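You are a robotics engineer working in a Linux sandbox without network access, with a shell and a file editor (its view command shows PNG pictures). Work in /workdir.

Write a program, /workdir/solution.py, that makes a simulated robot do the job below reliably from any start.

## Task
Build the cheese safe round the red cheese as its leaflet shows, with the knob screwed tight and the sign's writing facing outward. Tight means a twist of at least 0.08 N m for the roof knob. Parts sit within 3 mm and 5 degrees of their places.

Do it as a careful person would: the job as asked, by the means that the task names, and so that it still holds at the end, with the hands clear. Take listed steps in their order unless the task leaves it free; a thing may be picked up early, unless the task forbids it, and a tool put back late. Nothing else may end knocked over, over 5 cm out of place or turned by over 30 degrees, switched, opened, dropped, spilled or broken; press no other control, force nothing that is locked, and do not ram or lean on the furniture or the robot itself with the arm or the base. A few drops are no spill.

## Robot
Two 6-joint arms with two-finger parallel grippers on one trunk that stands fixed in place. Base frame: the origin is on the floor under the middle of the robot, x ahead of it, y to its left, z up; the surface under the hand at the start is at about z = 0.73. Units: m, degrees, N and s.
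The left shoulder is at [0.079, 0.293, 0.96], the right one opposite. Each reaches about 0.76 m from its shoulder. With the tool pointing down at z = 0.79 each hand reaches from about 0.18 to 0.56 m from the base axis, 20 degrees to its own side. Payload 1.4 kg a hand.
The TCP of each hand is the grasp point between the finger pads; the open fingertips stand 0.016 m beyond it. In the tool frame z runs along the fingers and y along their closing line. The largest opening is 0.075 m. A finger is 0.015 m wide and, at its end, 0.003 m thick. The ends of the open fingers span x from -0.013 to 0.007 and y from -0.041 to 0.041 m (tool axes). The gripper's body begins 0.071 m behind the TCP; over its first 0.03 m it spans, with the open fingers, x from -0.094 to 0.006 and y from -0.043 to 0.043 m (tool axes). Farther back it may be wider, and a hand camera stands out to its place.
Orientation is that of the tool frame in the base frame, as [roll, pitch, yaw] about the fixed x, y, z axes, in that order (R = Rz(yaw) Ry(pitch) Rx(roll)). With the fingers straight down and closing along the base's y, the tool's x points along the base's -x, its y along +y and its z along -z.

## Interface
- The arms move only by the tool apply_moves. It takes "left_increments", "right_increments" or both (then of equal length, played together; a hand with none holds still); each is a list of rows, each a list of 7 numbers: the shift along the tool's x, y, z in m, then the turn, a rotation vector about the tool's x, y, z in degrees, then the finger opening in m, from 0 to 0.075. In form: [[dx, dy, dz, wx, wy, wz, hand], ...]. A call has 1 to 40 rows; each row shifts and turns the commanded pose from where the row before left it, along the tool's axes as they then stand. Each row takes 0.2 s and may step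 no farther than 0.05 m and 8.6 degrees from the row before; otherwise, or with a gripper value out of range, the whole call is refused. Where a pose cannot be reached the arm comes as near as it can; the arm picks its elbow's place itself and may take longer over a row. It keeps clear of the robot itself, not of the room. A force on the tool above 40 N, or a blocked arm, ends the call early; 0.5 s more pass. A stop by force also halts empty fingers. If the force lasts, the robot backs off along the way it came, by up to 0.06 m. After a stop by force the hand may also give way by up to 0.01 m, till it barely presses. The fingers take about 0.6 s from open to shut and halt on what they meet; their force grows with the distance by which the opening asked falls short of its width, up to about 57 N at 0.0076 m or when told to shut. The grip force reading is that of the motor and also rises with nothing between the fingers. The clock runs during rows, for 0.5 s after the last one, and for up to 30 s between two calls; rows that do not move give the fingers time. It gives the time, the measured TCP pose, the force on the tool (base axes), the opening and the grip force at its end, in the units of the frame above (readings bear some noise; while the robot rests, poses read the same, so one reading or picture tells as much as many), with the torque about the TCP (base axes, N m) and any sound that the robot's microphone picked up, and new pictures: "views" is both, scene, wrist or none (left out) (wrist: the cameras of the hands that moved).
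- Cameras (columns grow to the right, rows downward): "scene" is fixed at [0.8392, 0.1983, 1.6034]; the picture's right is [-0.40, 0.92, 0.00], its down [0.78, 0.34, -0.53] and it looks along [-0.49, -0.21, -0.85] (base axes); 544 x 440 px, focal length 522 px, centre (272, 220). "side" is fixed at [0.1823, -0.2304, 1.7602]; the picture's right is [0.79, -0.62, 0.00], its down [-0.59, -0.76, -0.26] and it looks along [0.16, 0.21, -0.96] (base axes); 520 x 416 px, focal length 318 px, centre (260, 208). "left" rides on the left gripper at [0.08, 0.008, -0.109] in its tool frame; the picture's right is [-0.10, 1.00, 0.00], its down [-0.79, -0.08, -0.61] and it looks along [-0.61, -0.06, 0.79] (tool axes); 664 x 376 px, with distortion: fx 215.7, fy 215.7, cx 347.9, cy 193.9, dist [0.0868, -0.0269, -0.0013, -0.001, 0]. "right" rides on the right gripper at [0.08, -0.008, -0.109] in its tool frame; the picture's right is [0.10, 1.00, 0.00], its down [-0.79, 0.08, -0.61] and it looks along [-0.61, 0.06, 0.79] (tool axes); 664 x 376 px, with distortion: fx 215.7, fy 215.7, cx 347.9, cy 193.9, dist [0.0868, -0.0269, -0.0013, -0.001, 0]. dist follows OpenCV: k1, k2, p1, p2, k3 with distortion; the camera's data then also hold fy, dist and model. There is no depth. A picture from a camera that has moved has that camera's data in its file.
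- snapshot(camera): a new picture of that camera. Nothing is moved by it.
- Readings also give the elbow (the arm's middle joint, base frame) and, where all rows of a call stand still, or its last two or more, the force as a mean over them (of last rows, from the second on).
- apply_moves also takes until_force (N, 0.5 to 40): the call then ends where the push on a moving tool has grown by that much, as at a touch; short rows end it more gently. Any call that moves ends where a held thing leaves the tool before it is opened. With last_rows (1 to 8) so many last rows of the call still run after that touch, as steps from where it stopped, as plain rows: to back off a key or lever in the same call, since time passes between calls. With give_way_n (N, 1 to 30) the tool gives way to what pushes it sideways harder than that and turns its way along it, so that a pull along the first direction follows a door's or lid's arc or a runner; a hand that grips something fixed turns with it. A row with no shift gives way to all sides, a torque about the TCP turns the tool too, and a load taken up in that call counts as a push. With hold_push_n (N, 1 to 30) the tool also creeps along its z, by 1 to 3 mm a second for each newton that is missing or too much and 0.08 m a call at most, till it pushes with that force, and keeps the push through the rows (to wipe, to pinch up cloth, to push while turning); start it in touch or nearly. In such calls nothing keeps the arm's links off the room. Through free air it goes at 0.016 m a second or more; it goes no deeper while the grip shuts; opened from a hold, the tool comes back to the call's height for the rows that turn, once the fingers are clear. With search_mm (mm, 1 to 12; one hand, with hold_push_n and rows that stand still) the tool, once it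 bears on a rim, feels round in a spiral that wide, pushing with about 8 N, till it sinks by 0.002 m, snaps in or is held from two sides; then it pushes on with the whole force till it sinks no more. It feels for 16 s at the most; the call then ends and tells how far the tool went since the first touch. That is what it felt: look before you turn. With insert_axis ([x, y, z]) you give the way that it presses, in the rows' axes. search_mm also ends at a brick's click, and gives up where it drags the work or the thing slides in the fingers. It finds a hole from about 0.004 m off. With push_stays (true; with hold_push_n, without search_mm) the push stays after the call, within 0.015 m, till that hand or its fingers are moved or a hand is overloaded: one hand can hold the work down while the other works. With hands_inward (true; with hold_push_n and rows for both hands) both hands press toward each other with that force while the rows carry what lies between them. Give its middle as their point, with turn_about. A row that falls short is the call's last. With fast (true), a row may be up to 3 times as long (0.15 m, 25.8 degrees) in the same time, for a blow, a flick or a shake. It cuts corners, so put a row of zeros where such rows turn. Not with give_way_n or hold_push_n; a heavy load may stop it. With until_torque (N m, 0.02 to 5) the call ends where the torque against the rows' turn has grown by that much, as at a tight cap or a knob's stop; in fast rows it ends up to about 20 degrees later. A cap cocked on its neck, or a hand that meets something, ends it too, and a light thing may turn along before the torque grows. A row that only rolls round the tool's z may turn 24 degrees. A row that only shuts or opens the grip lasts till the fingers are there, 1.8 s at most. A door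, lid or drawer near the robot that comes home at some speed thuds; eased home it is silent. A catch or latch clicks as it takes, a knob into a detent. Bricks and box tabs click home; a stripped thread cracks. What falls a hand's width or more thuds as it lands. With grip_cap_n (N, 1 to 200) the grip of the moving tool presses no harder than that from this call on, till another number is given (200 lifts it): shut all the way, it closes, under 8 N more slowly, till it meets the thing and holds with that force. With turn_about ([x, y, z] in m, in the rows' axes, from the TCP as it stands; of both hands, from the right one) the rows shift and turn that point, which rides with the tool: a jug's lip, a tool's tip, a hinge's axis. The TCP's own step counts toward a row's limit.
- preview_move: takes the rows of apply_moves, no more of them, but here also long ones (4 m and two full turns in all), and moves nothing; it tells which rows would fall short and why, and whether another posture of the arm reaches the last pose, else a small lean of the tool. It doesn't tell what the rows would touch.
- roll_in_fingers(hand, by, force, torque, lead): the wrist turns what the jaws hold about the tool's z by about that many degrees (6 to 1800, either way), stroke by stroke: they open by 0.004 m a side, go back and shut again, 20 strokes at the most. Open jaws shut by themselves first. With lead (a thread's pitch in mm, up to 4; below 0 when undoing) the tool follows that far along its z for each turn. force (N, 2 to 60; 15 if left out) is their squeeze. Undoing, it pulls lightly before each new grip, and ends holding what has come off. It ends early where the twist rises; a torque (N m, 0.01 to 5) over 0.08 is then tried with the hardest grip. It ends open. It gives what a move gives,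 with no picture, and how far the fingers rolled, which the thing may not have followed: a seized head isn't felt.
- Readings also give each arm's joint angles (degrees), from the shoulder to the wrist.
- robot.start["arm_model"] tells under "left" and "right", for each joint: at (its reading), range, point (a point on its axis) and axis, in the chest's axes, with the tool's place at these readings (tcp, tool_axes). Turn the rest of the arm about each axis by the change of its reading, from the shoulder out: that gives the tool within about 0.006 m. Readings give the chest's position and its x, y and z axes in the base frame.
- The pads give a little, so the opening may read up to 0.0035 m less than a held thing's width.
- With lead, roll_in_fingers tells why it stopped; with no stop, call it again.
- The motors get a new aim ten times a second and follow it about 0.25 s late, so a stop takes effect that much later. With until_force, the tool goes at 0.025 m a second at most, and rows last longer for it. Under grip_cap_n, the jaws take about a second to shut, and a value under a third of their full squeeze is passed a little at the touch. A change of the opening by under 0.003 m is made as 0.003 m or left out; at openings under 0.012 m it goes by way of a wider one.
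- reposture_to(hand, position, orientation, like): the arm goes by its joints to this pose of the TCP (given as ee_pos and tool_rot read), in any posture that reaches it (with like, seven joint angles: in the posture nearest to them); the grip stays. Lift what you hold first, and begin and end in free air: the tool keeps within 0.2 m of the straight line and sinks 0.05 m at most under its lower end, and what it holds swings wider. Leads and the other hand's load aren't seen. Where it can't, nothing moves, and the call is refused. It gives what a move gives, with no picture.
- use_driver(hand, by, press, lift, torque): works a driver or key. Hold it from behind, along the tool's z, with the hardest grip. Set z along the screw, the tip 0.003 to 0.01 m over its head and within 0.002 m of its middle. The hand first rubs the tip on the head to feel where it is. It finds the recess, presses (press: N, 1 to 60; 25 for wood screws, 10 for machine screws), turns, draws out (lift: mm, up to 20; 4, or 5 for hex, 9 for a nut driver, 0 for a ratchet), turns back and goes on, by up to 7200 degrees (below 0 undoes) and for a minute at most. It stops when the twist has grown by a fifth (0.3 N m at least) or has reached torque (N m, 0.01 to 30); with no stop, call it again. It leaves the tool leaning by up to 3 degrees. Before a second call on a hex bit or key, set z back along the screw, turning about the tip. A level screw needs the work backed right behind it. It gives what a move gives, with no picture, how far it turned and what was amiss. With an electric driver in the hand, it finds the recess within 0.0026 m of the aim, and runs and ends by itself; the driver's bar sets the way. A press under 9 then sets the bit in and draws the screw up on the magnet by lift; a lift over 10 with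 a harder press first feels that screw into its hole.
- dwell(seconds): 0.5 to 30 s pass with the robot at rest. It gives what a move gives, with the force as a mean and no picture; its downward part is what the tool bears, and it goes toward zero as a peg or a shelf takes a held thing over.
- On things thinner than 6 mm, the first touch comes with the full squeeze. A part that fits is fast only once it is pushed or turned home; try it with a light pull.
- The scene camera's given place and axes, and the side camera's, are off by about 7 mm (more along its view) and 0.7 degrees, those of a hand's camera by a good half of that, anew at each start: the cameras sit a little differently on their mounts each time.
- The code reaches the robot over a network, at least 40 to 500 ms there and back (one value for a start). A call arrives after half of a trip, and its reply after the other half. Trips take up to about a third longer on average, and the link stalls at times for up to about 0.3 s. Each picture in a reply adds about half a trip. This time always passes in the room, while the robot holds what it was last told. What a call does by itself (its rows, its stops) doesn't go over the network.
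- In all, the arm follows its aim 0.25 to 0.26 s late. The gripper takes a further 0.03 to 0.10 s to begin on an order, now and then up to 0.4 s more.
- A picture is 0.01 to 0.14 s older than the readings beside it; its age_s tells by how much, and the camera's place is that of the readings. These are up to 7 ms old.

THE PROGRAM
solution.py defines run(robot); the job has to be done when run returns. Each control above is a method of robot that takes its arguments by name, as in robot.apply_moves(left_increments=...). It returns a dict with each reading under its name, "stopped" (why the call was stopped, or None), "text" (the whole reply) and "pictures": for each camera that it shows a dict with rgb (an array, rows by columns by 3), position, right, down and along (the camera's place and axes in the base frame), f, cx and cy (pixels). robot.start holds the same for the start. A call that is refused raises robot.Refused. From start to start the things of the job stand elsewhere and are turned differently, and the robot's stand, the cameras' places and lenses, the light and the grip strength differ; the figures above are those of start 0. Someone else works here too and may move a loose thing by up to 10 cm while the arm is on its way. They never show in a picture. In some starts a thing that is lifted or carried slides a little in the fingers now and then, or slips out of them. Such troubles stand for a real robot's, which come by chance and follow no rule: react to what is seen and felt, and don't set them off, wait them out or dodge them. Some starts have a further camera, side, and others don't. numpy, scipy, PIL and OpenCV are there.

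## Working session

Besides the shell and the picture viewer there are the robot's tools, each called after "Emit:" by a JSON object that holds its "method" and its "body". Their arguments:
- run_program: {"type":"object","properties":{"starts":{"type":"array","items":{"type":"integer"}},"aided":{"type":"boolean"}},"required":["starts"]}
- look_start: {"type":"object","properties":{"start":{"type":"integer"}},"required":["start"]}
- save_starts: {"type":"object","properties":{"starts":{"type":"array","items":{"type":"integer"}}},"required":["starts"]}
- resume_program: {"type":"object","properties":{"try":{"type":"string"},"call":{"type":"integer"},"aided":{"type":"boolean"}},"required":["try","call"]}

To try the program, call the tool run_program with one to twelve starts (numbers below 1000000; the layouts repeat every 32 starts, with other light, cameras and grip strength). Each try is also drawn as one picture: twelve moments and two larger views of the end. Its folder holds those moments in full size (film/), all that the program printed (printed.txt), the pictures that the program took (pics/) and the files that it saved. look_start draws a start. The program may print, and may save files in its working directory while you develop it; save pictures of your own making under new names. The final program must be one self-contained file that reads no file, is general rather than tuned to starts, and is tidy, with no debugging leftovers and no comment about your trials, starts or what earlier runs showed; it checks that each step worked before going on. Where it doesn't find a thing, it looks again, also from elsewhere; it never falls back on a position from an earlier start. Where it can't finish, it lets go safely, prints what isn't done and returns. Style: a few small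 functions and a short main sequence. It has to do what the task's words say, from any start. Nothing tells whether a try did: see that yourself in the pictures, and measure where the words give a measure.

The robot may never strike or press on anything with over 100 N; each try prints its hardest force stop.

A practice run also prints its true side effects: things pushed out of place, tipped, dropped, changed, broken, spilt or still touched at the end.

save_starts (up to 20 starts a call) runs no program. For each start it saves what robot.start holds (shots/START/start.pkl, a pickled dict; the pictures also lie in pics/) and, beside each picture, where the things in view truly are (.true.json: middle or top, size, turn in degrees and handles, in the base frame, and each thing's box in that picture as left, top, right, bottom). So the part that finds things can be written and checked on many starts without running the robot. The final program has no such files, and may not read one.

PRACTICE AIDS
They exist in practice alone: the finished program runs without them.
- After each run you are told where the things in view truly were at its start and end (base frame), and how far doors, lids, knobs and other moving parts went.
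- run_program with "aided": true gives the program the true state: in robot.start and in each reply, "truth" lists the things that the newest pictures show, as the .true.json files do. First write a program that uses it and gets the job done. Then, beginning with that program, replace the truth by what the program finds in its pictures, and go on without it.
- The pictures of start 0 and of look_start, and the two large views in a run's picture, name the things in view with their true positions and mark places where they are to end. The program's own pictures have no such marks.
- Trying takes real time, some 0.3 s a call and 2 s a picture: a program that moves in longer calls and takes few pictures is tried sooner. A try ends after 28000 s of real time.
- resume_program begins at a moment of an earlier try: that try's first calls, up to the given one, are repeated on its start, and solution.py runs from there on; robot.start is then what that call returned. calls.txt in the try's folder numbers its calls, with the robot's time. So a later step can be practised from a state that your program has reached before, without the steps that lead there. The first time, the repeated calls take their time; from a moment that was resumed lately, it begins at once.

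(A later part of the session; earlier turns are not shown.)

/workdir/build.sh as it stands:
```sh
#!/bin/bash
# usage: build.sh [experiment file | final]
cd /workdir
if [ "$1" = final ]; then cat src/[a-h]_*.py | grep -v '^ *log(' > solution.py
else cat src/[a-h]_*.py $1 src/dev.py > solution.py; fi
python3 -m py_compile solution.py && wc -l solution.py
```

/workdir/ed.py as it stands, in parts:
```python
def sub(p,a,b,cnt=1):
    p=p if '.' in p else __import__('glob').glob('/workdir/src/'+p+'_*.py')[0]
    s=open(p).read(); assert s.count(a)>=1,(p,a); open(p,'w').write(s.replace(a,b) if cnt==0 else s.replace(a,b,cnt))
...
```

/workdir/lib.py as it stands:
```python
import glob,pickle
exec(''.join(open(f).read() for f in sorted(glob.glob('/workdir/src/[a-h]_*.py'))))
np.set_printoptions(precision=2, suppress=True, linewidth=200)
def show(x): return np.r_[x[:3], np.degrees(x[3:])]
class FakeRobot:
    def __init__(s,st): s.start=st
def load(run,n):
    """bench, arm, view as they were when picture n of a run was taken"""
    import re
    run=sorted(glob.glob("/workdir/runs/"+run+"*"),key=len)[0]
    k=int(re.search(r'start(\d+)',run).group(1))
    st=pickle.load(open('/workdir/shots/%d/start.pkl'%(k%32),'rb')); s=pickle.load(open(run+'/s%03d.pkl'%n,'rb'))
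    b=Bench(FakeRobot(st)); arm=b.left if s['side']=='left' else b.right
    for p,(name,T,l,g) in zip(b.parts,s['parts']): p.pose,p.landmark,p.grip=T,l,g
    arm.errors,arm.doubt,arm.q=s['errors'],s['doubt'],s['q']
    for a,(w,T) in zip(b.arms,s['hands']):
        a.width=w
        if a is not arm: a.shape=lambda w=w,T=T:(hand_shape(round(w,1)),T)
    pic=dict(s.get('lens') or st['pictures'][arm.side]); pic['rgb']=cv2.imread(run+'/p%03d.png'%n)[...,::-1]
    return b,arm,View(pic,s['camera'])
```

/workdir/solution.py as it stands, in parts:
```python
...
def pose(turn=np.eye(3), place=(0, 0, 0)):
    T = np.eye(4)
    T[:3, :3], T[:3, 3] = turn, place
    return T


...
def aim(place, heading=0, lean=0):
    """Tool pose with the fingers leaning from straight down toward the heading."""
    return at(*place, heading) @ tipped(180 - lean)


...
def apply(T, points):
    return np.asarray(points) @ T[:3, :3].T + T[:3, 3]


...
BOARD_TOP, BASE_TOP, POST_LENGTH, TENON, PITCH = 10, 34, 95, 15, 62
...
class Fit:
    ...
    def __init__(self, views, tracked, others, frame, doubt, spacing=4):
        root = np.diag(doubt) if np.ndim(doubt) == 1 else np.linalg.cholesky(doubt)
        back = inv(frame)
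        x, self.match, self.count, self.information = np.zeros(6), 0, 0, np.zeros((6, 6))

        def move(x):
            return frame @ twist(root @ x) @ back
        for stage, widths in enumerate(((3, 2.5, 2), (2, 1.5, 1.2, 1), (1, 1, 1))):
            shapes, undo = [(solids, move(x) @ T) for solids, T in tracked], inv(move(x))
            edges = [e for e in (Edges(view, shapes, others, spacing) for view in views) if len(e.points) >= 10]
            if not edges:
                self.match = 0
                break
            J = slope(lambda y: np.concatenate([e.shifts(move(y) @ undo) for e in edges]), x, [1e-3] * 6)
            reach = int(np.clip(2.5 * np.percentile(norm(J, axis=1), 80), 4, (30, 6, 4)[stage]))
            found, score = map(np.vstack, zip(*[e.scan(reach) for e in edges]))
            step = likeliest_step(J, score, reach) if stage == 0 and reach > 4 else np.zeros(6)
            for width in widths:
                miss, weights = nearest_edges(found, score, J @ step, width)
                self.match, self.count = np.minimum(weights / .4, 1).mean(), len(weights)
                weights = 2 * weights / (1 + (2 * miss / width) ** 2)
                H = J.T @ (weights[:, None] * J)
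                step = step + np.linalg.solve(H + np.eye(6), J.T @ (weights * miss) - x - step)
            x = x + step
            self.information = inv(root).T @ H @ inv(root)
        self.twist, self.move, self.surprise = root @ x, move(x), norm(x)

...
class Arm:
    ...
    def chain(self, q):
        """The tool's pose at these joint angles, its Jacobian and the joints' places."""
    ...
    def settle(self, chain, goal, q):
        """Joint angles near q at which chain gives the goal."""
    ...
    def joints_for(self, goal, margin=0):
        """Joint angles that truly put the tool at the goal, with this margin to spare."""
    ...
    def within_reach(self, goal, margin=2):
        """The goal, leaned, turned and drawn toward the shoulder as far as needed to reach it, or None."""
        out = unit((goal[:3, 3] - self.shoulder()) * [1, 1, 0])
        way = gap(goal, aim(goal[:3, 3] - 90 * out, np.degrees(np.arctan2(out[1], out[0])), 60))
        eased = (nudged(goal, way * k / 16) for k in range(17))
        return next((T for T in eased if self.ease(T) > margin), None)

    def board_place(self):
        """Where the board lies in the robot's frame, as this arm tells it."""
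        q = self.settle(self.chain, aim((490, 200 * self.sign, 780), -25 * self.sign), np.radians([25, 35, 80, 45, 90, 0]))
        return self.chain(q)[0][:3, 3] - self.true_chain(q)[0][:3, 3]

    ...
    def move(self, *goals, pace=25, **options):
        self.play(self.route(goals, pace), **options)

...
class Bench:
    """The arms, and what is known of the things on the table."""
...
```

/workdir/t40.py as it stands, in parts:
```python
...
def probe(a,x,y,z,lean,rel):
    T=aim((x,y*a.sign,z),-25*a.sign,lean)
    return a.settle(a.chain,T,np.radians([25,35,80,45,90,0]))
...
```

```bash
cd /workdir && cat src/g_steps.py src/h_main.py; cat src/dev.py
```

```text
# ---------------------------------------------------------------- the steps

STIFF = .18  # N m; well over the thread's own drag and the twist that counts as tight
STROKES = 30


def survey(bench):
    """Finds the board with both cameras, then the loose parts."""
    for arm in bench.arms:
        for x, y, z in ((-140, 170, 230), (-170, 120, 280), (-90, 200, 260), (-180, 220, 200)):
            arm.move(aim((x, 30 + y * arm.sign, z), -15 * arm.sign, 15))
            if bench.find_board(arm):
                break
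        else:
            raise Failed('the board is not found')
    for part in (bench.cheese, bench.dish, bench.knob):
        locate(bench, part)


def fit_dish(bench):
    grips = [at(yaw=yaw) @ aim((0, 36 * side, 11), 0, lean) @ at(z=-16) for lean in range(5, 41, 10) for side in (-1, 1) for yaw in ROUND]
    install(bench, bench.dish, bench.arms[::-1], grips, 4, [at(z=BASE_TOP, yaw=yaw) for yaw in ROUND], 5)


def fit_cheese(bench):
    """Aims between the middles of the ring and of the dish, which has some play in it; the first tries must land closest."""
    bench.cheese.slack = 1.5 + .12 * len(bench.cheese.tried)
    x, y = apply(inv(bench.base.pose), bench.dish.pose[:3, 3])[:2].clip(-2, 2) / 2
    grips = [aim((0, 0, 32), heading, lean) @ at(z=-6) for lean in range(-10, 41, 10) for heading in ROUND]
    install(bench, bench.cheese, bench.arms[::-1], grips, 55, [at(x, y, BASE_TOP + 4, yaw) for yaw in ROUND])


def drag(bench):
    """The shift of the base that lets the left arm reach all round it, and leaves room for the hand at its front."""
    arm, way = bench.left, unit(np.array([-.64, .77, 0]))
    probe = arm.within_reach(aim((-60, 100, 100), -20, 30))
    origin = arm.chain(arm.joints_for(probe))[0][:3, 3] - probe[:3, 3] - arm.pivots[0]
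    far, most = origin + apply(bench.base.pose, [PITCH, -PITCH, 0]), 90 if origin[0] > 450 else 45
    most -= bench.base.pose[:3, 3] @ way
    return next((s for s in np.arange(0, most, 5) if norm((far + s * way)[:2]) < 550 or far[0] + s * way[0] < 450), max(most, 0)) * way


def knob_grips():
    return [aim((0, 0, 21.5), heading, lean) @ at(z=-9) for lean in range(-40, 61, 10) for heading in ROUND]


def park_knob(bench):
    """Stands the knob upright where both arms reach it."""
    knob = bench.knob
    seats = [at(x, y, BOARD_TOP, yaw) for x in (-130, -170) for y in (-120, -160) for yaw in ROUND]
    install(bench, knob, bench.nearest(knob), knob_grips(), 31, seats, host=bench.board)


def make_room(bench):
    x, y = apply(inv(at(*drag(bench)) @ bench.base.pose), bench.knob.pose[:3, 3])[:2]
    if tilt(bench.knob.pose) > 20 or max(-x - 20, abs(y)) < 125:
        park_knob(bench)


def pull(arm, hook, shift):
    """Sinks the fingertip into a socket, pulls and lets go. Gives how far the socket came along."""
    way, tip = unit(shift), [0, 0, 14]
    for push in (1, 2, 3, 4):
        arm.play(line(arm.command, arm.pressing(hook, push * DOWN + (push - 1) * way, apply(hook, tip)), 4))
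        log('hooked', push, gap(hook, arm.tool())[:3])
        if gap(hook, arm.tool())[2] < 2:
            break
    else:
        raise Failed('the fingertip does not go into the socket')
    pulls = [arm.pressing(T, 8 * way + max(push, 1.5) * DOWN, apply(T, tip)) for T in [hook] + line(hook, at(*shift) @ hook, 5)]
    arm.play(line(arm.command, pulls[0], 4) + pulls[1:])
    moved = at(*(apply(arm.tool(), tip) - apply(hook, tip) - 3 * way)[:2])
    log('moved', moved[:2, 3])
    arm.play(line(arm.command, arm.pressing(moved @ hook), 8))
    arm.slide(raised(arm.aimed(), 30))
    return moved


def draw_base(bench):
    """Draws the base toward the left arm by a fingertip in a socket."""
    arm, base, shift = bench.left, bench.base, drag(bench)
    log('drag', shift)
    if norm(shift) < 15:
        return
    stand_by(bench, bench.right)
    arm.opening = 0
    hooks = [aim((-PITCH, PITCH, BASE_TOP - 6), heading, lean) @ at(1, 0, -16) for lean in range(5, 40, 5) for heading in (-45, -20)]
    hook = base.pose @ best_grip(bench, [arm], base, hooks, [at(*shift) @ base.pose], 0, 25)[1]
    bench.travel(arm, raised(hook, 22))
    close_in(bench, arm, raised(hook, 18))
    moved = pull(arm, hook, shift)
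    for part in bench.safe:
        part.pose = moved @ part.pose
    bench.travel(arm, arm.within_reach(base.pose @ aim((0, 30, 150), -30, 15), 8))
    find_safe(bench)
    bench.refit([bench.look(arm)], [bench.dish], flat(1.5, .1))
    log('dish at', (inv(base.pose) @ bench.dish.pose)[:2, 3], off(bench.dish))
    if norm(drag(bench)) > 25:
        raise Failed('the base did not come along')


def fit_post(bench, k):
    a, b = CORNERS[k]
    grips = [aim((0, 0, z), heading, lean) for z in (74, 82) for lean in range(10, 76, 5) for heading in (0, 90, 180, 270)]
    install(bench, bench.posts[k], bench.arms, grips, 23, [at(PITCH * a, PITCH * b, BASE_TOP, np.degrees(np.arctan2(b, a)) + 135)], TENON)


def fit_screen(bench, k):
    seats = [at(yaw=(0, -90, 90, 180)[k]) @ at(PITCH, 0, BASE_TOP, yaw) for yaw in (0, 180)]
    grips = [aim((0, -s * shift, 88), 90 * s, lean) for shift in (0, 18, -18) for lean in range(10, 71, 5) for s in (-1, 1)]
    install(bench, bench.screens[k], bench.arms, grips, 6, seats, POST_LENGTH)


def fit_roof(bench):
    grips = [aim((0, 0, 20.5), heading, lean) @ at(z=-11) for lean in range(5, 51, 5) for heading in (20, 40, 0)]
    install(bench, bench.roof, bench.arms[::-1], grips, 3.5, [at(z=POST_TOP)], 6.5)


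def fit_knob(bench):
    seats = [at(z=POST_TOP + 18, yaw=yaw) for yaw in ROUND]
    try:
        install(bench, bench.knob, bench.nearest(bench.knob), knob_grips(), 31, seats, 7, margin=6)
    except Awkward:
        park_knob(bench)
        install(bench, bench.knob, bench.nearest(bench.knob), knob_grips(), 31, seats, 7)


def sweep(bench, hub):
    """The arm, the lean and the widest run of headings, clockwise, at which a hand reaches this place."""
    best = None, 0, []
    for lean in range(15, 46, 5):
        for arm in bench.arms:
            run = [h for h in range(126, -127, -7) if arm.ease(aim(hub, h, lean)) > 8]
            run = max(np.split(run, np.flatnonzero(np.diff(run) < -7) + 1), key=len)
            if len(run) > len(best[2]) + 1:
                best = arm, lean, run
    return best


def swing(arm, hub, heading, lean):
    """Swings the open hand round the knob to this heading."""
    now = heading_of(arm.tool())
    arm.play([arm.pressing(aim(hub, h, lean)) for h in np.linspace(now, heading, int(abs(heading - now) / 7.5) + 2)[1:]])


def stroke(bench, arm, hub, run, lean, look):
    """Grips the knob and turns it through this run of headings. Tells whether a rising twist ended the turn."""
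    start = aim(hub, run[0], lean)
    swing(arm, hub, run[0], lean)
    arm.steady()
    if look:
        bench.look(arm)
    if norm(gap(arm.tool(), start)[:3]) > 2:
        arm.correct(start)
    arm.fingers(0, grip_cap_n=25)
    if abs(arm.width - 31) > 3:
        raise Failed('the fingers missed the knob')
    for headings in np.array_split(run, len(run) // 6 or 1):
        arm.play([arm.pressing(aim(hub, h, lean), 2 * DOWN, hub) for h in headings])
        stiff = arm.reply[arm.side + '_moment'][2] > STIFF
        log('twist', arm.reply[arm.side + '_moment'][2], arm.width)
        if stiff:
            break
    arm.play(line(arm.command, arm.pressing(aim(hub, headings[-1], lean)), 8))
    arm.fingers(52)
    return stiff


def knob_height(bench, arm):
    """How far the knob's foot is above the roof's underside, by the cameras of both hands."""
    arm.steady()
    for view in (bench.look(arm), bench.look(bench.other(arm))):
        bench.refit([view], bench.safe, flat(1, 1))
        bench.refit([view], [bench.knob], spread([.1, .1, 1.5], .1))
    log('stroke knob', (inv(bench.roof.pose) @ bench.knob.pose)[:3, 3], off(bench.knob), show(gap(at(), bench.base.pose)))
    return (inv(bench.roof.pose) @ bench.knob.pose)[2, 3]


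def screw_knob(bench):
    """Turns the knob, stroke by stroke, till it is down on the roof and the twist has risen twice running."""
    height, tight = knob_height(bench, bench.left), False
    hub = apply(bench.roof.pose, [0, 0, 23 + height])
    arm, lean, run = sweep(bench, hub)
    log('grip sweep', arm.side, lean, run[0], run[-1])
    bench.knob.landmark, arm.opening = False, 52
    stand_by(bench, bench.other(arm))
    over = aim(hub, run[len(run) // 2], lean)
    bench.travel(arm, arm.within_reach(raised(over, 35)))
    close_in(bench, arm, over)
    for k in range(STROKES):
        stiff = stroke(bench, arm, apply(bench.roof.pose, [0, 0, 23 + height]), run, lean, k % 4 == 0)
        if stiff or k % 4 == 3:
            height = knob_height(bench, arm)
        tight = stiff and height < 14 and stroke(bench, arm, apply(bench.roof.pose, [0, 0, 23 + height]), run[:5], lean, False)
        if tight:
            break
    swing(arm, hub, run[len(run) // 2], lean)
    let_go(arm)
    if not tight:
        raise Failed('the knob does not come tight')


def fit_sign(bench):
    """Holds the sign by its edges, so that its writing keeps facing the robot; if need be it first moves to a free rack."""
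    sign, seats = bench.sign, [at(-89, 0, 18)]
    edges = [aim((0, 0, 37), 0, lean) @ at(z=-8) for lean in range(45, 66, 5)]
    try:
        install(bench, sign, bench.arms, edges, 51, seats, 16, margin=6)
    except Awkward:
        faces = [aim((0, 0, 38), heading, lean) for lean in range(5, 71, 5) for heading in (-90, 90)]
        install(bench, sign, bench.arms, faces, 4, [at(-32, 252, 13)], 17, bench.board)
        sign.sunk = 17
        install(bench, sign, bench.arms, edges, 51, seats, 16)


def read_sign(bench):
    """Makes sure that pale writing shows on the sign's outward face."""
    spots = apply(bench.sign.pose, np.mgrid[-3:-2, -20:21, 19:41].reshape(3, -1).T)
    for view in views(bench, bench.sign.pose):
        eye, pixels = view.camera[:3, 3], view.pixels(spots)
        seen = view.shows(pixels) & (cast(bench.all_but(), eye, unit(spots - eye))[0] > norm(spots - eye, axis=1))
        light = sample(view.rgb, pixels[None])[0, seen].sum(1)
        log('read', seen.mean(), seen.any() and np.percentile(light, 92) / np.percentile(light, 30))
        if seen.mean() > .6 and np.percentile(light, 92) > 2 * np.percentile(light, 30):
            return
    raise Failed("the sign's writing is not seen")


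def clear_hands(bench):
    for arm in bench.arms:
        with suppress(Failed):
            arm.opening = 75
            bench.travel(arm, arm.within_reach(aim((-140, 30 + 230 * arm.sign, 240), -15 * arm.sign, 15)))


STEPS = [('looking round', survey), ('dish', fit_dish), ('making room', make_room),
         ('drawing the base near', draw_base), ('cheese', fit_cheese),
         *[('post %d' % (k + 1), fit_post, k) for k in range(4)],
         *[('screen %d' % (k + 1), fit_screen, k) for k in range(4)],
         ('roof', fit_roof), ('knob', fit_knob), ('screwing', screw_knob), ('sign', fit_sign),
         ('writing outward', read_sign)]


def attempt(bench, step, *details):
    """Does a step; after a mishap it frees the hands, looks for the safe and tries again. Tells whether it worked."""
    for tries in range(8):
        try:
            if tries and step is not survey:
                find_safe(bench)
            step(bench, *details)
            return True
        except Failed as trouble:
            print('Trouble: %s.' % trouble)
            log('trouble', trouble)
            free_hands(bench)
    return False


def run(robot):
    bench = Bench(robot)
    for k, (name, step, *details) in enumerate(STEPS):
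        if not attempt(bench, step, *details):
            print('Not done: %s.' % ', '.join(name for name, *_ in STEPS[k:]))
            break
    clear_hands(bench)

# ======== development harness ========
import time as _time, pickle as _pickle, os as _os
np.set_printoptions(precision=2, suppress=True, linewidth=200)
_LOG = open('dev.log', 'w'); _N = [0]; _T0 = _time.time(); _CALL = [0]; TRUTH = {}
def log(*a):
    print('[%d]' % _CALL[0], *a, file=_LOG); _LOG.flush()
def show(x): return np.r_[x[:3], np.degrees(x[3:])]
_fit_init = Fit.__init__
def _weights(view, shapes, others):
    E = Edges(view, shapes, others, 3)
    return E.pixels.astype(np.float32), nearest_edges(*E.scan(4), np.zeros(len(E.points)), 1)[1].astype(np.float32)
def _fit(self, views, tracked, others, frame, doubt, *a, **k):
    _fit_init(self, views, tracked, others, frame, doubt, *a, **k)
    import sys
    view = views[0]
    who = sys._getframe(1).f_code.co_name
    fr = sys._getframe(1)
    if who == '<listcomp>': fr = sys._getframe(2); who = fr.f_code.co_name
    p = fr.f_locals.get('part') or (fr.f_locals.get('parts') or [None])[0]; who += ':' + p.name if p is not None else ''
    if who.startswith('follow'): _FOL.append('%.2f/%d' % (self.match, self.count))
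    if who.startswith(('follow', 'search')) or len(fr.f_locals.get('shifts', ())) > 1: return
    log('   fit', getattr(view, 'n', -1), who, 'm %.2f n %d s %.1f' % (self.match, self.count, self.surprise), show(self.twist))
    if hasattr(view, 'n') and DRAW:
        try:
            view.marks.append((who, *_weights(view, [(s, self.move @ T) for s, T in tracked], others)))
            _pickle.dump(view.marks, open('m%03d.pkl' % view.n, 'wb'))
        except Exception as e: pass
Fit.__init__ = _fit
_FOL = []
DRAW = True; _TR = []
_picture = Bench.picture
def _pic(self, arm):
    view = _picture(self, arm); _N[0] += 1; view.n = _N[0]; view.marks = []
    if DRAW:
        cv2.imwrite('p%03d.png' % view.n, view.rgb[..., ::-1].astype(np.uint8))
        _pickle.dump(dict(lens=dict(f=view.f, dist=view.lens, cx=view.centre[0] + .4, cy=view.centre[1] + .4), side=arm.side, camera=view.camera, parts=[(p.name, p.pose, p.landmark, p.grip) for p in self.parts], hands=[(a.width, a.tool()) for a in self.arms], errors=arm.errors, doubt=arm.doubt, q=arm.q), open('s%03d.pkl' % view.n, 'wb'))
    log('picture', view.n, arm.side); _TR.append((view.n, [(t['name'], np.array(t['centre']) * 1000 - TRUTH.get('o', 0), t.get('yaw'), t.get('tilt')) for t in TRUTH.get('now', []) if 'centre' in t]))
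    return view
Bench.picture = _pic
class _Robot:
    def __init__(s, r): s._r = r; s.start = r.start; s.Refused = r.Refused; s.note(r.start)
    def note(s, r):
        if 'truth' in r:
            TRUTH['now'] = r['truth']
            for t in r['truth']:
                if t['name'] in ('roof knob', 'cheese dish', 'waxed cheese truckle'): TRUTH[t['name']] = t
            for t in r['truth']:
                if 'board' in t['name'] and 'o' not in TRUTH: TRUTH['o'] = np.array(t['centre']) * [1000, 1000, 0] + [45, -12, 730]
    def __getattr__(s, name):
        f = getattr(s._r, name)
        def g(**k):
            r = f(**k); _CALL[0] += 1; s.note(r)
            if name != 'snapshot' and 'text' in r:
                extra = [l for l in r['text'].split('\n') if not l.startswith(('time_s', 'left_', 'right_', 'chest', 'left joints allow', 'right joints allow', 'pictures', 'truth'))]
                if extra or r.get('stopped'): log('   !!', name, r.get('stopped'), [e for e in extra if e != r.get('stopped')])
            return r
        return g
def truth(name):
    return [(np.round(np.array(t['centre']) * 1000 - TRUTH.get('o', 0)).tolist(), t['yaw'], t['tilt']) for t in TRUTH.get('now', []) + [TRUTH[k] for k in ('roof knob', 'cheese dish', 'waxed cheese truckle') if k in TRUTH] if {'cheese': 'truckle', 'roof': 'safe roof'}.get(name, name) in t['name']]
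_play = Arm.play
def _p(self, commands, **o):
    try: _play(self, commands, **o)
    except Stopped: log('   !! stopped at', self.tool()[:3, 3], 'F', self.force); raise
    log(self.side, len(commands), 'rows', o or '', 'tool', self.tool()[:3, 3], 'lag', (self.reading - self.command)[:3, 3], 'F', self.force, 'w %.1f' % self.width, 't', self.reply['time_s'])
    _REC.append((self.side, self.q, self.settle(self.chain, self.command, self.q), self.force, self.reply[self.side + '_moment'], _CALL[0], self.errors, self.width, self.reply[self.side + '_grip_force']))
_REC = []
Arm.play = _p
_follow = Bench.follow
def _fol(self, views, arm):
    part = arm.held; before = part.pose; _FOL.clear(); m = _follow(self, views, arm)
    log('   follow', views[0].n, part.name, 'm %.2f' % m, show(gap(before, part.pose)), off(part), *_FOL)
    for view in views: mark(self, view, part)
    return m
Bench.follow = _fol
def mark(self, view, part):
    if not DRAW: return
    try:
        view.marks.append((part.name, *_weights(view, [(part.solids, part.pose)], self.all_but(part)))); _pickle.dump(view.marks, open('m%03d.pkl' % view.n, 'wb'))
    except Exception: pass
def off(part):
    c = np.vstack([s.corners for s in part.solids]); c = apply(part.pose, (c.min(0) + c.max(0)) / 2)
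    t = truth(part.name)
    if not t: return ''
    t = min(t, key=lambda t: norm(t[0] - c))
    return 'true-believed %s yaw %s tilt %s' % ((t[0] - c).round(1), t[1], t[2])
def _run(robot):
    import sys, types
    m = types.ModuleType('<run_path>'); m.__dict__.update(globals()); sys.modules['<run_path>'] = m
    first, last = OPT.get('first'), OPT.get('last')
    if OPT.get('resume'):
        bench, o, _CALL[0] = _pickle.load(open(OPT['resume'], 'rb')); TRUTH['o'] = o; TRUTH['fixed'] = True
        bench.robot = robot
        for a in bench.arms: a.robot = robot; a.in_step = getattr(a, 'in_step', True)
        for p, f in zip(bench.parts, Bench(_Start(OPT['resume'])).parts): p.__dict__.update({k: v for k, v in f.__dict__.items() if k not in ('pose', 'landmark', 'grip', 'width', 'source') or k not in p.__dict__})
    else: bench = Bench(robot)
    for name, step, *details in OPT.get('steps') or STEPS:
        if first and name != first: continue
        first = None
        log('=====', name, 'call', _CALL[0], 'real %.0f' % (_time.time() - _T0))
        bench.robot = bench.left.robot = bench.right.robot = None
        _pickle.dump((bench, TRUTH.get('o'), _CALL[0]), open('ck_%s.pkl' % name.replace(' ', '_'), 'wb'))
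        bench.robot = bench.left.robot = bench.right.robot = robot
        if name == last: break
        if not attempt(bench, step, *details): log('Failed', name); break
    if not last: log('===== clear'); clear_hands(bench)
def run(robot):
    try: _run(_Robot(robot))
    except Exception:
        import traceback; log(traceback.format_exc()); print(traceback.format_exc()[-600:])
    _pickle.dump(_REC, open('rec.pkl', 'wb')); _pickle.dump(_TR, open('truth.pkl', 'wb'))
    log('===== end real %.0f s cpu %.0f' % (_time.time() - _T0, _time.process_time()))

class _Start:
    def __init__(s, _): s.start = _pickle.load(open('/workdir/shots/0/start.pkl', 'rb'))
```

```bash
cd /workdir && cp -r src src_v10 && cat ed.py && cat dr.sh && cat dry.py && cat dry_patch.py
```

```text
def sub(p,a,b,cnt=1):
    p=p if '.' in p else __import__('glob').glob('/workdir/src/'+p+'_*.py')[0]
    s=open(p).read(); assert s.count(a)>=1,(p,a); open(p,'w').write(s.replace(a,b) if cnt==0 else s.replace(a,b,cnt))
def between(p,a,b,new):
    p=p if '.' in p else __import__('glob').glob('/workdir/src/'+p+'_*.py')[0]
    s=open(p).read(); i=s.index(a); j=s.index(b,i) if b else len(s); open(p,'w').write(s[:i]+new+s[j:])
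#!/bin/bash
export OMP_NUM_THREADS=1
python3 /workdir/dry.py "$@" 2>&1 | cut -c1-200 | sed 's/[0-9]\{8,\}//; s/grip \(.\)[a-z]* \(.\)[a-z]* \[[^m]*merit /\1\2/; s/grip sweep//' | tr '\n' ' ' | sed 's/start/\nstart/g; s/  */ /g'; echo
# dry run: ideal robot, no pictures.  dry.py start [start ...]
import os,sys,json,time,traceback
from lib import *
import lib
G=lib.__dict__
V=[False]
def log(*a):
    if V[0] or str(a[0]).startswith(('grip','drag','park')) and a[0]!='gripped' or a[0]=='travel' and a[2]!='spare 0.0': print('  ',*a)
G['log']=log; G['truth']=lambda n:''
class Fake:
    Refused=RuntimeError
    def __init__(s,k):
        s.start=pickle.load(open('shots/%d/start.pkl'%k,'rb')); s.state=dict(s.start); s.t=0; s.pics=0; s.shut={}
    def apply_moves(s,**o):
        for arm in s.b.arms:
            rows=o.get(arm.side+'_increments')
            if not rows: continue
            assert len(rows)<=40
            for r in rows:
                assert norm(r[:3])<=.05 and norm(r[3:6])<=8.6 and 0<=r[6]<=.075,r
            s.t+=.2*len(rows)+.8
            T=arm.command; q=arm.q; A=T
            for r in rows[::-1]: A=A@inv(twist(np.r_[np.array(r[:3])*1000,np.radians(r[3:6])]))
            for r in rows:
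                A=A@twist(np.r_[np.array(r[:3])*1000,np.radians(r[3:6])]); q=arm.settle(arm.chain,A,q) if q is not None else None
            if q is None: q=arm.joints_for(inv(arm.board@twist(arm.errors[:6]))@T,-10)
            d=arm.side+'_'
            w=rows[-1][6]
            if w==0:
                f=sys._getframe()
                while f and 'width' not in f.f_locals: f=f.f_back
                w=s.state[d+'grip_width'] if arm.held else f.f_locals['width']/1000 if f else .031 if o.get('grip_cap_n')==25 else 0
            s.state.update({d+'moment':[0,0,0],d+'ee_pos':T[:3,3]/1000,d+'tool_rot':Rotation.from_matrix(T[:3,:3]).as_euler('xyz',degrees=True),d+'joint angles':np.degrees(np.insert(q,2,0)),d+'grip_width':w})
        return dict(s.state,stopped=None,text='')
class F: match=1; count=999; twist=np.zeros(6); move=np.eye(4); doubt=np.eye(6)*1e-4
class Vw: located=True
def look(b,arm,view=None):
    b.robot.pics+=1; v=Vw(); v.camera=arm.camera(); return v
Bench.look=look; Bench.refit=lambda *a,**k:F(); Bench.follow=lambda *a:1; Bench.find_board=lambda *a:True
if 'dry_patch' in sys.modules or glob.glob('dry_patch.py'): exec(open('dry_patch.py').read())
for k in sys.argv[1:]:
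    if k=='-v': V[0]=True; continue
    k=int(k); r=Fake(k); b=r.b=Bench(r)
    tr={}
    for f in glob.glob('shots/%d/pics/*.true.json'%k):
        d=json.load(open(f))
        for t in d['things']: tr[t['name']]=t
    o=np.array(tr['green work board']['centre'])*[1000,1000,0]+[45,-12,730]
    for a in b.arms: a.board=a.site=at(*o+eval(os.environ.get('OFF','[0,0,0]')))
    if os.environ.get('ERR'):
        import plan; G['log']=log; plan.set_errors(b,o,int(os.environ['ERR']))
    for p in b.parts: p.weight=0
    r.truth={n:(np.array(t['centre'])*1000-o,t) for n,t in tr.items()}
    print('start',k,o); t0=time.time()
    for name,step,*d in STEPS[:-1]+[('clear',clear_hands)]:
        if V[0]: print('==',name)
        try: step(b,*d)
        except Failed as e:
            if 'come tight' in str(e): continue
            print('   FAILED',name,e); V[0] and traceback.print_exc(); break
    print('   sim %.0f s, %d pictures, cpu %.0f s'%(r.t,r.pics,time.time()-t0))
_pr=Arm.pressing
Arm.pressing=lambda s,goal,force=(0,0,0),point=(0,0,0): _pr(s,goal,np.array(force)*[0,0,.2],point)
def search(bench,view,part,hints):
    if hints and getattr(part,'was',None) is not None: part.pose=hints[0]; return True
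    c,t=bench.robot.truth[{'knob':'roof knob','dish':'cheese dish','cheese':'waxed cheese truckle'}[part.name]]
    turn=at()
    if t['tilt']: turn=at(yaw=180 if part.name=='knob' else -90 if c[0]>-200 else -135)@tipped(t['tilt'])
    part.pose=getattr(part,'was',None)
    if part.pose is None: part.pose = at(*c)@turn@at(*-part.middle)
    return True
Bench.search=search
_lg=G['let_go']
def lg(arm):
    p=arm.held
    if p: p.pose=raised(p.pose,4.5 if p.name in('knob',) else 0); p.was=p.pose
    _lg(arm)
G['let_go']=lg
G['off']=lambda p:''; G['STROKES']=1; G['STEPS']=[s for s in G['STEPS'] if 'writing' not in s[0]]
Bench.watch=lambda b,a:([look(b,a),look(b,a)],True)
_sk=G['sink']
def sk(arm,mouth,above,below):
    _sk(arm,mouth,above,below if above<20 else 10); d=max(below-16,0) if above<20 else 0
    arm.play([holding(arm,raised(mouth,-d))]); return d
G['sink']=sk
_bg=G['best_grip']
def bg(bench,arms,part,grips,seats,opening,rise,margin=2):
    r=_bg(bench,arms,part,grips,seats,opening,rise,margin)
    if r is None and V[0]:
        for arm in arms:
          for g in grips:
            T=part.pose@g; o=[(round(arm.ease(T)),round(arm.ease(raised(T,r_))),round(bench.room(arm,T,opening,[part]))) for T,r_ in [(T,40),(seats[0]@g,rise)]]
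            if min(o[0][:2])>0 or o[0][2]>2 and o[0][0]>0: print('DBG',arm.side,round(heading_of(T)),round(180-tilt(T)),o)
    return r
G['best_grip']=bg
import os
if os.environ.get('FAST'):
    _in=G['install']
    def inst(bench,part,arms,grips,width,seats,depth=0,host=None,margin=2):
        if part.name in os.environ['FAST'].split(','): part.pose=bench.base.pose@seats[0]; part.landmark=True; bench.safe.append(part)
        else: _in(bench,part,arms,grips,width,seats,depth,host,margin)
    G['install']=inst
if os.environ.get('WHY'):
    _tr=Bench.travel
    def tr(b,arm,goal):
        end=arm.joints_for(goal,0); ends=[b.rooms(arm,q) for q in (arm.settle(arm.chain,arm.command,arm.q),end+arm.bend(end))]
        ways=list(b.ways(arm,arm.aimed(),goal)); sp=[]
        for w in ways:
            sp.append(b.spare(arm,arm.route(w,32),ends,-14))
            if sp[-1]>=0: break
        if max(sp)<-4:
            print('WHY',arm.side,arm.aimed()[:3,3].round(),round(heading_of(arm.aimed())),round(180-tilt(arm.aimed())),goal[:3,3].round(),round(heading_of(goal)),round(180-tilt(goal)),[e[1].round() for e in ends],np.round(sp))
            for w in (ways[int(np.argmax(sp))] if max(sp)>-14 else ways[5],):
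                q=arm.q; o=[]
                for c in arm.route(w,32):
                    q=arm.settle(arm.chain,c,q); o.append('%s%s'%(arm.true_chain(q)[0][:3,3].round(),b.rooms(arm,q)[1].round()))
                print('WHY',*o)
        _tr(b,arm,goal)
    Bench.travel=tr
```

```bash
cd /workdir && cat > e6.py <<'EOF'
from ed import *
sub('g','''    probe = arm.within_reach(aim((-60, 100, 100), -20, 30))
    origin = arm.chain(arm.joints_for(probe))[0][:3, 3] - probe[:3, 3] - arm.pivots[0]
    far, most = origin + apply(bench.base.pose, [PITCH, -PITCH, 0]), 90 if origin[0] > 450 else 45
    most -= bench.base.pose[:3, 3] @ way
    return next((s for s in np.arange(0, most, 5) if norm((far + s * way)[:2]) < 550 or far[0] + s * way[0] < 450), max(most, 0)) * way
''','''    origin = arm.board_place() - arm.pivots[0]
    far = origin + apply(bench.base.pose, [PITCH, -PITCH, 0])
    most = max((90 if origin[0] > 450 else 45) - bench.base.pose[:3, 3] @ way, 0)
    enough = (s for s in np.arange(0, most, 5) if norm((far + s * way)[:2]) < 550 or far[0] + s * way[0] < 450)
    return next(enough, most) * way
''')
sub('c',"self.twist, self.move, self.surprise = root @ x, move(x), norm(x)","self.twist, self.move = root @ x, move(x)")
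sub('dev.py' if 0 else 'src/dev.py',"'m %.2f n %d s %.1f' % (self.match, self.count, self.surprise)","'m %.2f n %d' % (self.match, self.count)")
sub('dry.py',"b=r.b=Bench(r)","b=r.b=Bench(r); b.robot=r")
sub('dry.py',"q=arm.settle(arm.chain,A,q) if q is not None else None","q=_st(arm,A,q) if q is not None else None")
sub('dry.py',"class Fake:","def _st(arm,A,q):\n    try: return arm.settle(arm.chain,A,q)\n    except Failed: return None\nclass Fake:")
EOF
python3 e6.py && ./build.sh final && awk 'length>120{print FILENAME":"FNR": "length": "$0}' solution.py | cut -c1-220; cat lib.py
```

```text
1437 solution.py
solution.py:132: 129:         self.outline = np.vstack([np.linspace(a, b, int(norm(b - a) / 6) + 2) for a, b in self.corners[table[::1 + n // 8, :2]]])
solution.py:230: 125:         cuts = [[(x, side * (opening / 2 + y), z) for x, y in ((back, inner), (front, inner), (front, outer), (back, outer))]
solution.py:328: 130:         same = (abs(np.diff(normal, axis=0)).sum(-1) < .6) & (abs(np.diff(colour, axis=0)).sum(-1) < 25) | (steps < .2 * steps[1])
solution.py:331: 127:         keep = same[0] & ~same[1] & same[2] & own.any(0) & (depth.min(0) > .93 * far) & (depth[1:3] > far - 3 * grazing).all(0)
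solution.py:450: 122:         self.doubt = np.diag(np.r_[spread([60, 80, 6], [1, 1, 5]), np.radians([1, 1.5, 1.5, 2.5, 2, 3.5]), self.PLAY_SIZE,
solution.py:518: 122:         """The margin with the tool at the goal, both as the joints read and as they truly stand; below 0 out of reach."""
solution.py:534: 123:         q = self.settle(self.chain, aim((490, 200 * self.sign, 780), -25 * self.sign), np.radians([25, 35, 80, 45, 90, 0]))
solution.py:553: 121:         """How far the soft joints must be commanded beyond q to bear the load and push with this force at that point."""
solution.py:613: 125:             count = int(max(norm(way[:3]) / pace, np.degrees(max(norm(way[3:]), abs(end - q).max())) / min(6, pace / 2))) + 1
solution.py:669: 135:         self.posts = [Part('post', POST, at(70, y, 28, yaw), .3, sunk=15) for y, yaw in ((133, 180), (307, -90), (249, 0), (191, -90))]
solution.py:676: 129:         self.parts = [self.board, self.base, self.dish, self.cheese, *self.posts, *self.screens, self.roof, self.knob, self.sign]
solution.py:748: 129:         fit = Fit([view], self.shapes(), [(arm.shape()[0], view.camera @ inv(arm.camera()) @ arm.tool())], pivot, spread(5, 1.5))
solution.py:757: 135:         spots = np.mgrid[-260:140:3, -480:480:3, 0:1][..., 0].transpose(1, 2, 0) + [0, 0, 10 + .6 * np.ptp(part.corners, axis=0).min()]
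solution.py:759: 135:         _, which, _, known = [a.reshape(*spots.shape[:2], -1) for a in cast(self.all_but(part), eye, unit(spots.reshape(-1, 3) - eye))]
solution.py:777: 122:         return {round(500 - cast(scene, np.array([x + d, y + d, 500]), DOWN[None])[0].clip(0, 500)[0]) for d in (-12, 12)}
solution.py:792: 124:         hinted = [(T, max([.3] + [bonus + .03 for guess, bonus in guesses if norm(gap(guess, T)[:2]) < 30])) for T in hints]
solution.py:828: 131:             if best is None or (fit.match > max(best.match + .02, .55) and fit.match * fit.count > 1.05 * best.match * best.count):
solution.py:835: 128:         """Brings the safe's pose up to date. Gives the hands' pictures, this one's first, and whether either shows the safe."""
solution.py:839: 126:         fit = Fit([side], self.shapes(lambda p: p in self.safe), self.all_but(*self.safe), self.base.pose, spread(1, .3), 2.5)
solution.py:851: 123:         """The tool's place over the table, and its room from the things, from the other hand and from the arm's limits."""
solution.py:857: 122:         """Lists of poses from the start to the goal: direct, then ever higher, then with the fingers drawn back first."""
solution.py:861: 141:                 up, down = ([T] * (back > 0) + [arm.within_reach(raised(T, z - T[2, 3])) for z in np.arange(height, T[2, 3] + 10, -30)[::-1]]
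solution.py:864: 122:                     yield [T for T in up + up[-1:] + down[-1:] + down[::-1] if T is not None and arm.ease(T) > 0] + [goal]
solution.py:936: 122:     """Finds a part, be it where it was last seen, where it was taken from or anywhere else, and sees it from close by."""
solution.py:962: 126:     """The arm (rather the first), the tool pose in the part's frame and the seat that are easiest to reach and most clear."""
solution.py:970: 122:             known[key] = min(ease, 16, 4 * ease - 18) + 2 * min(room, 10) - .1 * abs(180 - tilt(T)) if room > 1.5 else -99
solution.py:981: 124:                 both = min(here, there) + .01 * (here + there) - 1e-3 * np.degrees(norm(gap(part.pose, seat)[3:])) - penalty
solution.py:1072: 122:     """Sets the held part down on a level place, again and again till it lands close to its home. Tells whether it did."""
solution.py:1150: 125:     """Takes the part to the easiest of the seats, which are that deep and given in the frame of the base or another host."""
solution.py:1202: 138:     grips = [at(yaw=yaw) @ aim((0, 36 * side, 11), 0, lean) @ at(z=-16) for lean in range(5, 41, 10) for side in (-1, 1) for yaw in ROUND]
solution.py:1207: 125:     """Aims between the middles of the ring and of the dish, which has some play in it; the first tries must land closest."""
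solution.py:1250: 128:     pulls = [arm.pressing(T, 8 * way + max(push, 1.5) * DOWN, apply(T, tip)) for T in [hook] + line(hook, at(*shift) @ hook, 5)]
solution.py:1265: 133:     hooks = [aim((-PITCH, PITCH, BASE_TOP - 6), heading, lean) @ at(1, 0, -16) for lean in range(5, 40, 5) for heading in (-45, -20)]
solution.py:1281: 123:     grips = [aim((0, 0, z), heading, lean) for z in (74, 82) for lean in range(10, 76, 5) for heading in (0, 90, 180, 270)]
solution.py:1282: 138:     install(bench, bench.posts[k], bench.arms, grips, 23, [at(PITCH * a, PITCH * b, BASE_TOP, np.degrees(np.arctan2(b, a)) + 135)], TENON)
solution.py:1287: 124:     grips = [aim((0, -s * shift, 88), 90 * s, lean) for shift in (0, 18, -18) for lean in range(10, 71, 5) for s in (-1, 1)]
solution.py:1320: 121:     arm.play([arm.pressing(aim(hub, h, lean)) for h in np.linspace(now, heading, int(abs(heading - now) / 7.5) + 2)[1:]])
solution.py:1368: 127:         tight = stiff and height < 14 and stroke(bench, arm, apply(bench.roof.pose, [0, 0, 23 + height]), run[:5], lean, False)
solution.py:1378: 124:     """Holds the sign by its edges, so that its writing keeps facing the robot; if need be it first moves to a free rack."""
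import glob,pickle
exec(''.join(open(f).read() for f in sorted(glob.glob('/workdir/src/[a-h]_*.py'))))
np.set_printoptions(precision=2, suppress=True, linewidth=200)
def show(x): return np.r_[x[:3], np.degrees(x[3:])]
class FakeRobot:
    def __init__(s,st): s.start=st
def load(run,n):
    """bench, arm, view as they were when picture n of a run was taken"""
    import re
    run=sorted(glob.glob("/workdir/runs/"+run+"*"),key=len)[0]
    k=int(re.search(r'start(\d+)',run).group(1))
    st=pickle.load(open('/workdir/shots/%d/start.pkl'%(k%32),'rb')); s=pickle.load(open(run+'/s%03d.pkl'%n,'rb'))
    b=Bench(FakeRobot(st)); arm=b.left if s['side']=='left' else b.right
    for p,(name,T,l,g) in zip(b.parts,s['parts']): p.pose,p.landmark,p.grip=T,l,g
    arm.errors,arm.doubt,arm.q=s['errors'],s['doubt'],s['q']
    for a,(w,T) in zip(b.arms,s['hands']):
        a.width=w
        if a is not arm: a.shape=lambda w=w,T=T:(hand_shape(round(w,1)),T)
    pic=dict(s.get('lens') or st['pictures'][arm.side]); pic['rgb']=cv2.imread(run+'/p%03d.png'%n)[...,::-1]
    return b,arm,View(pic,s['camera'])
```

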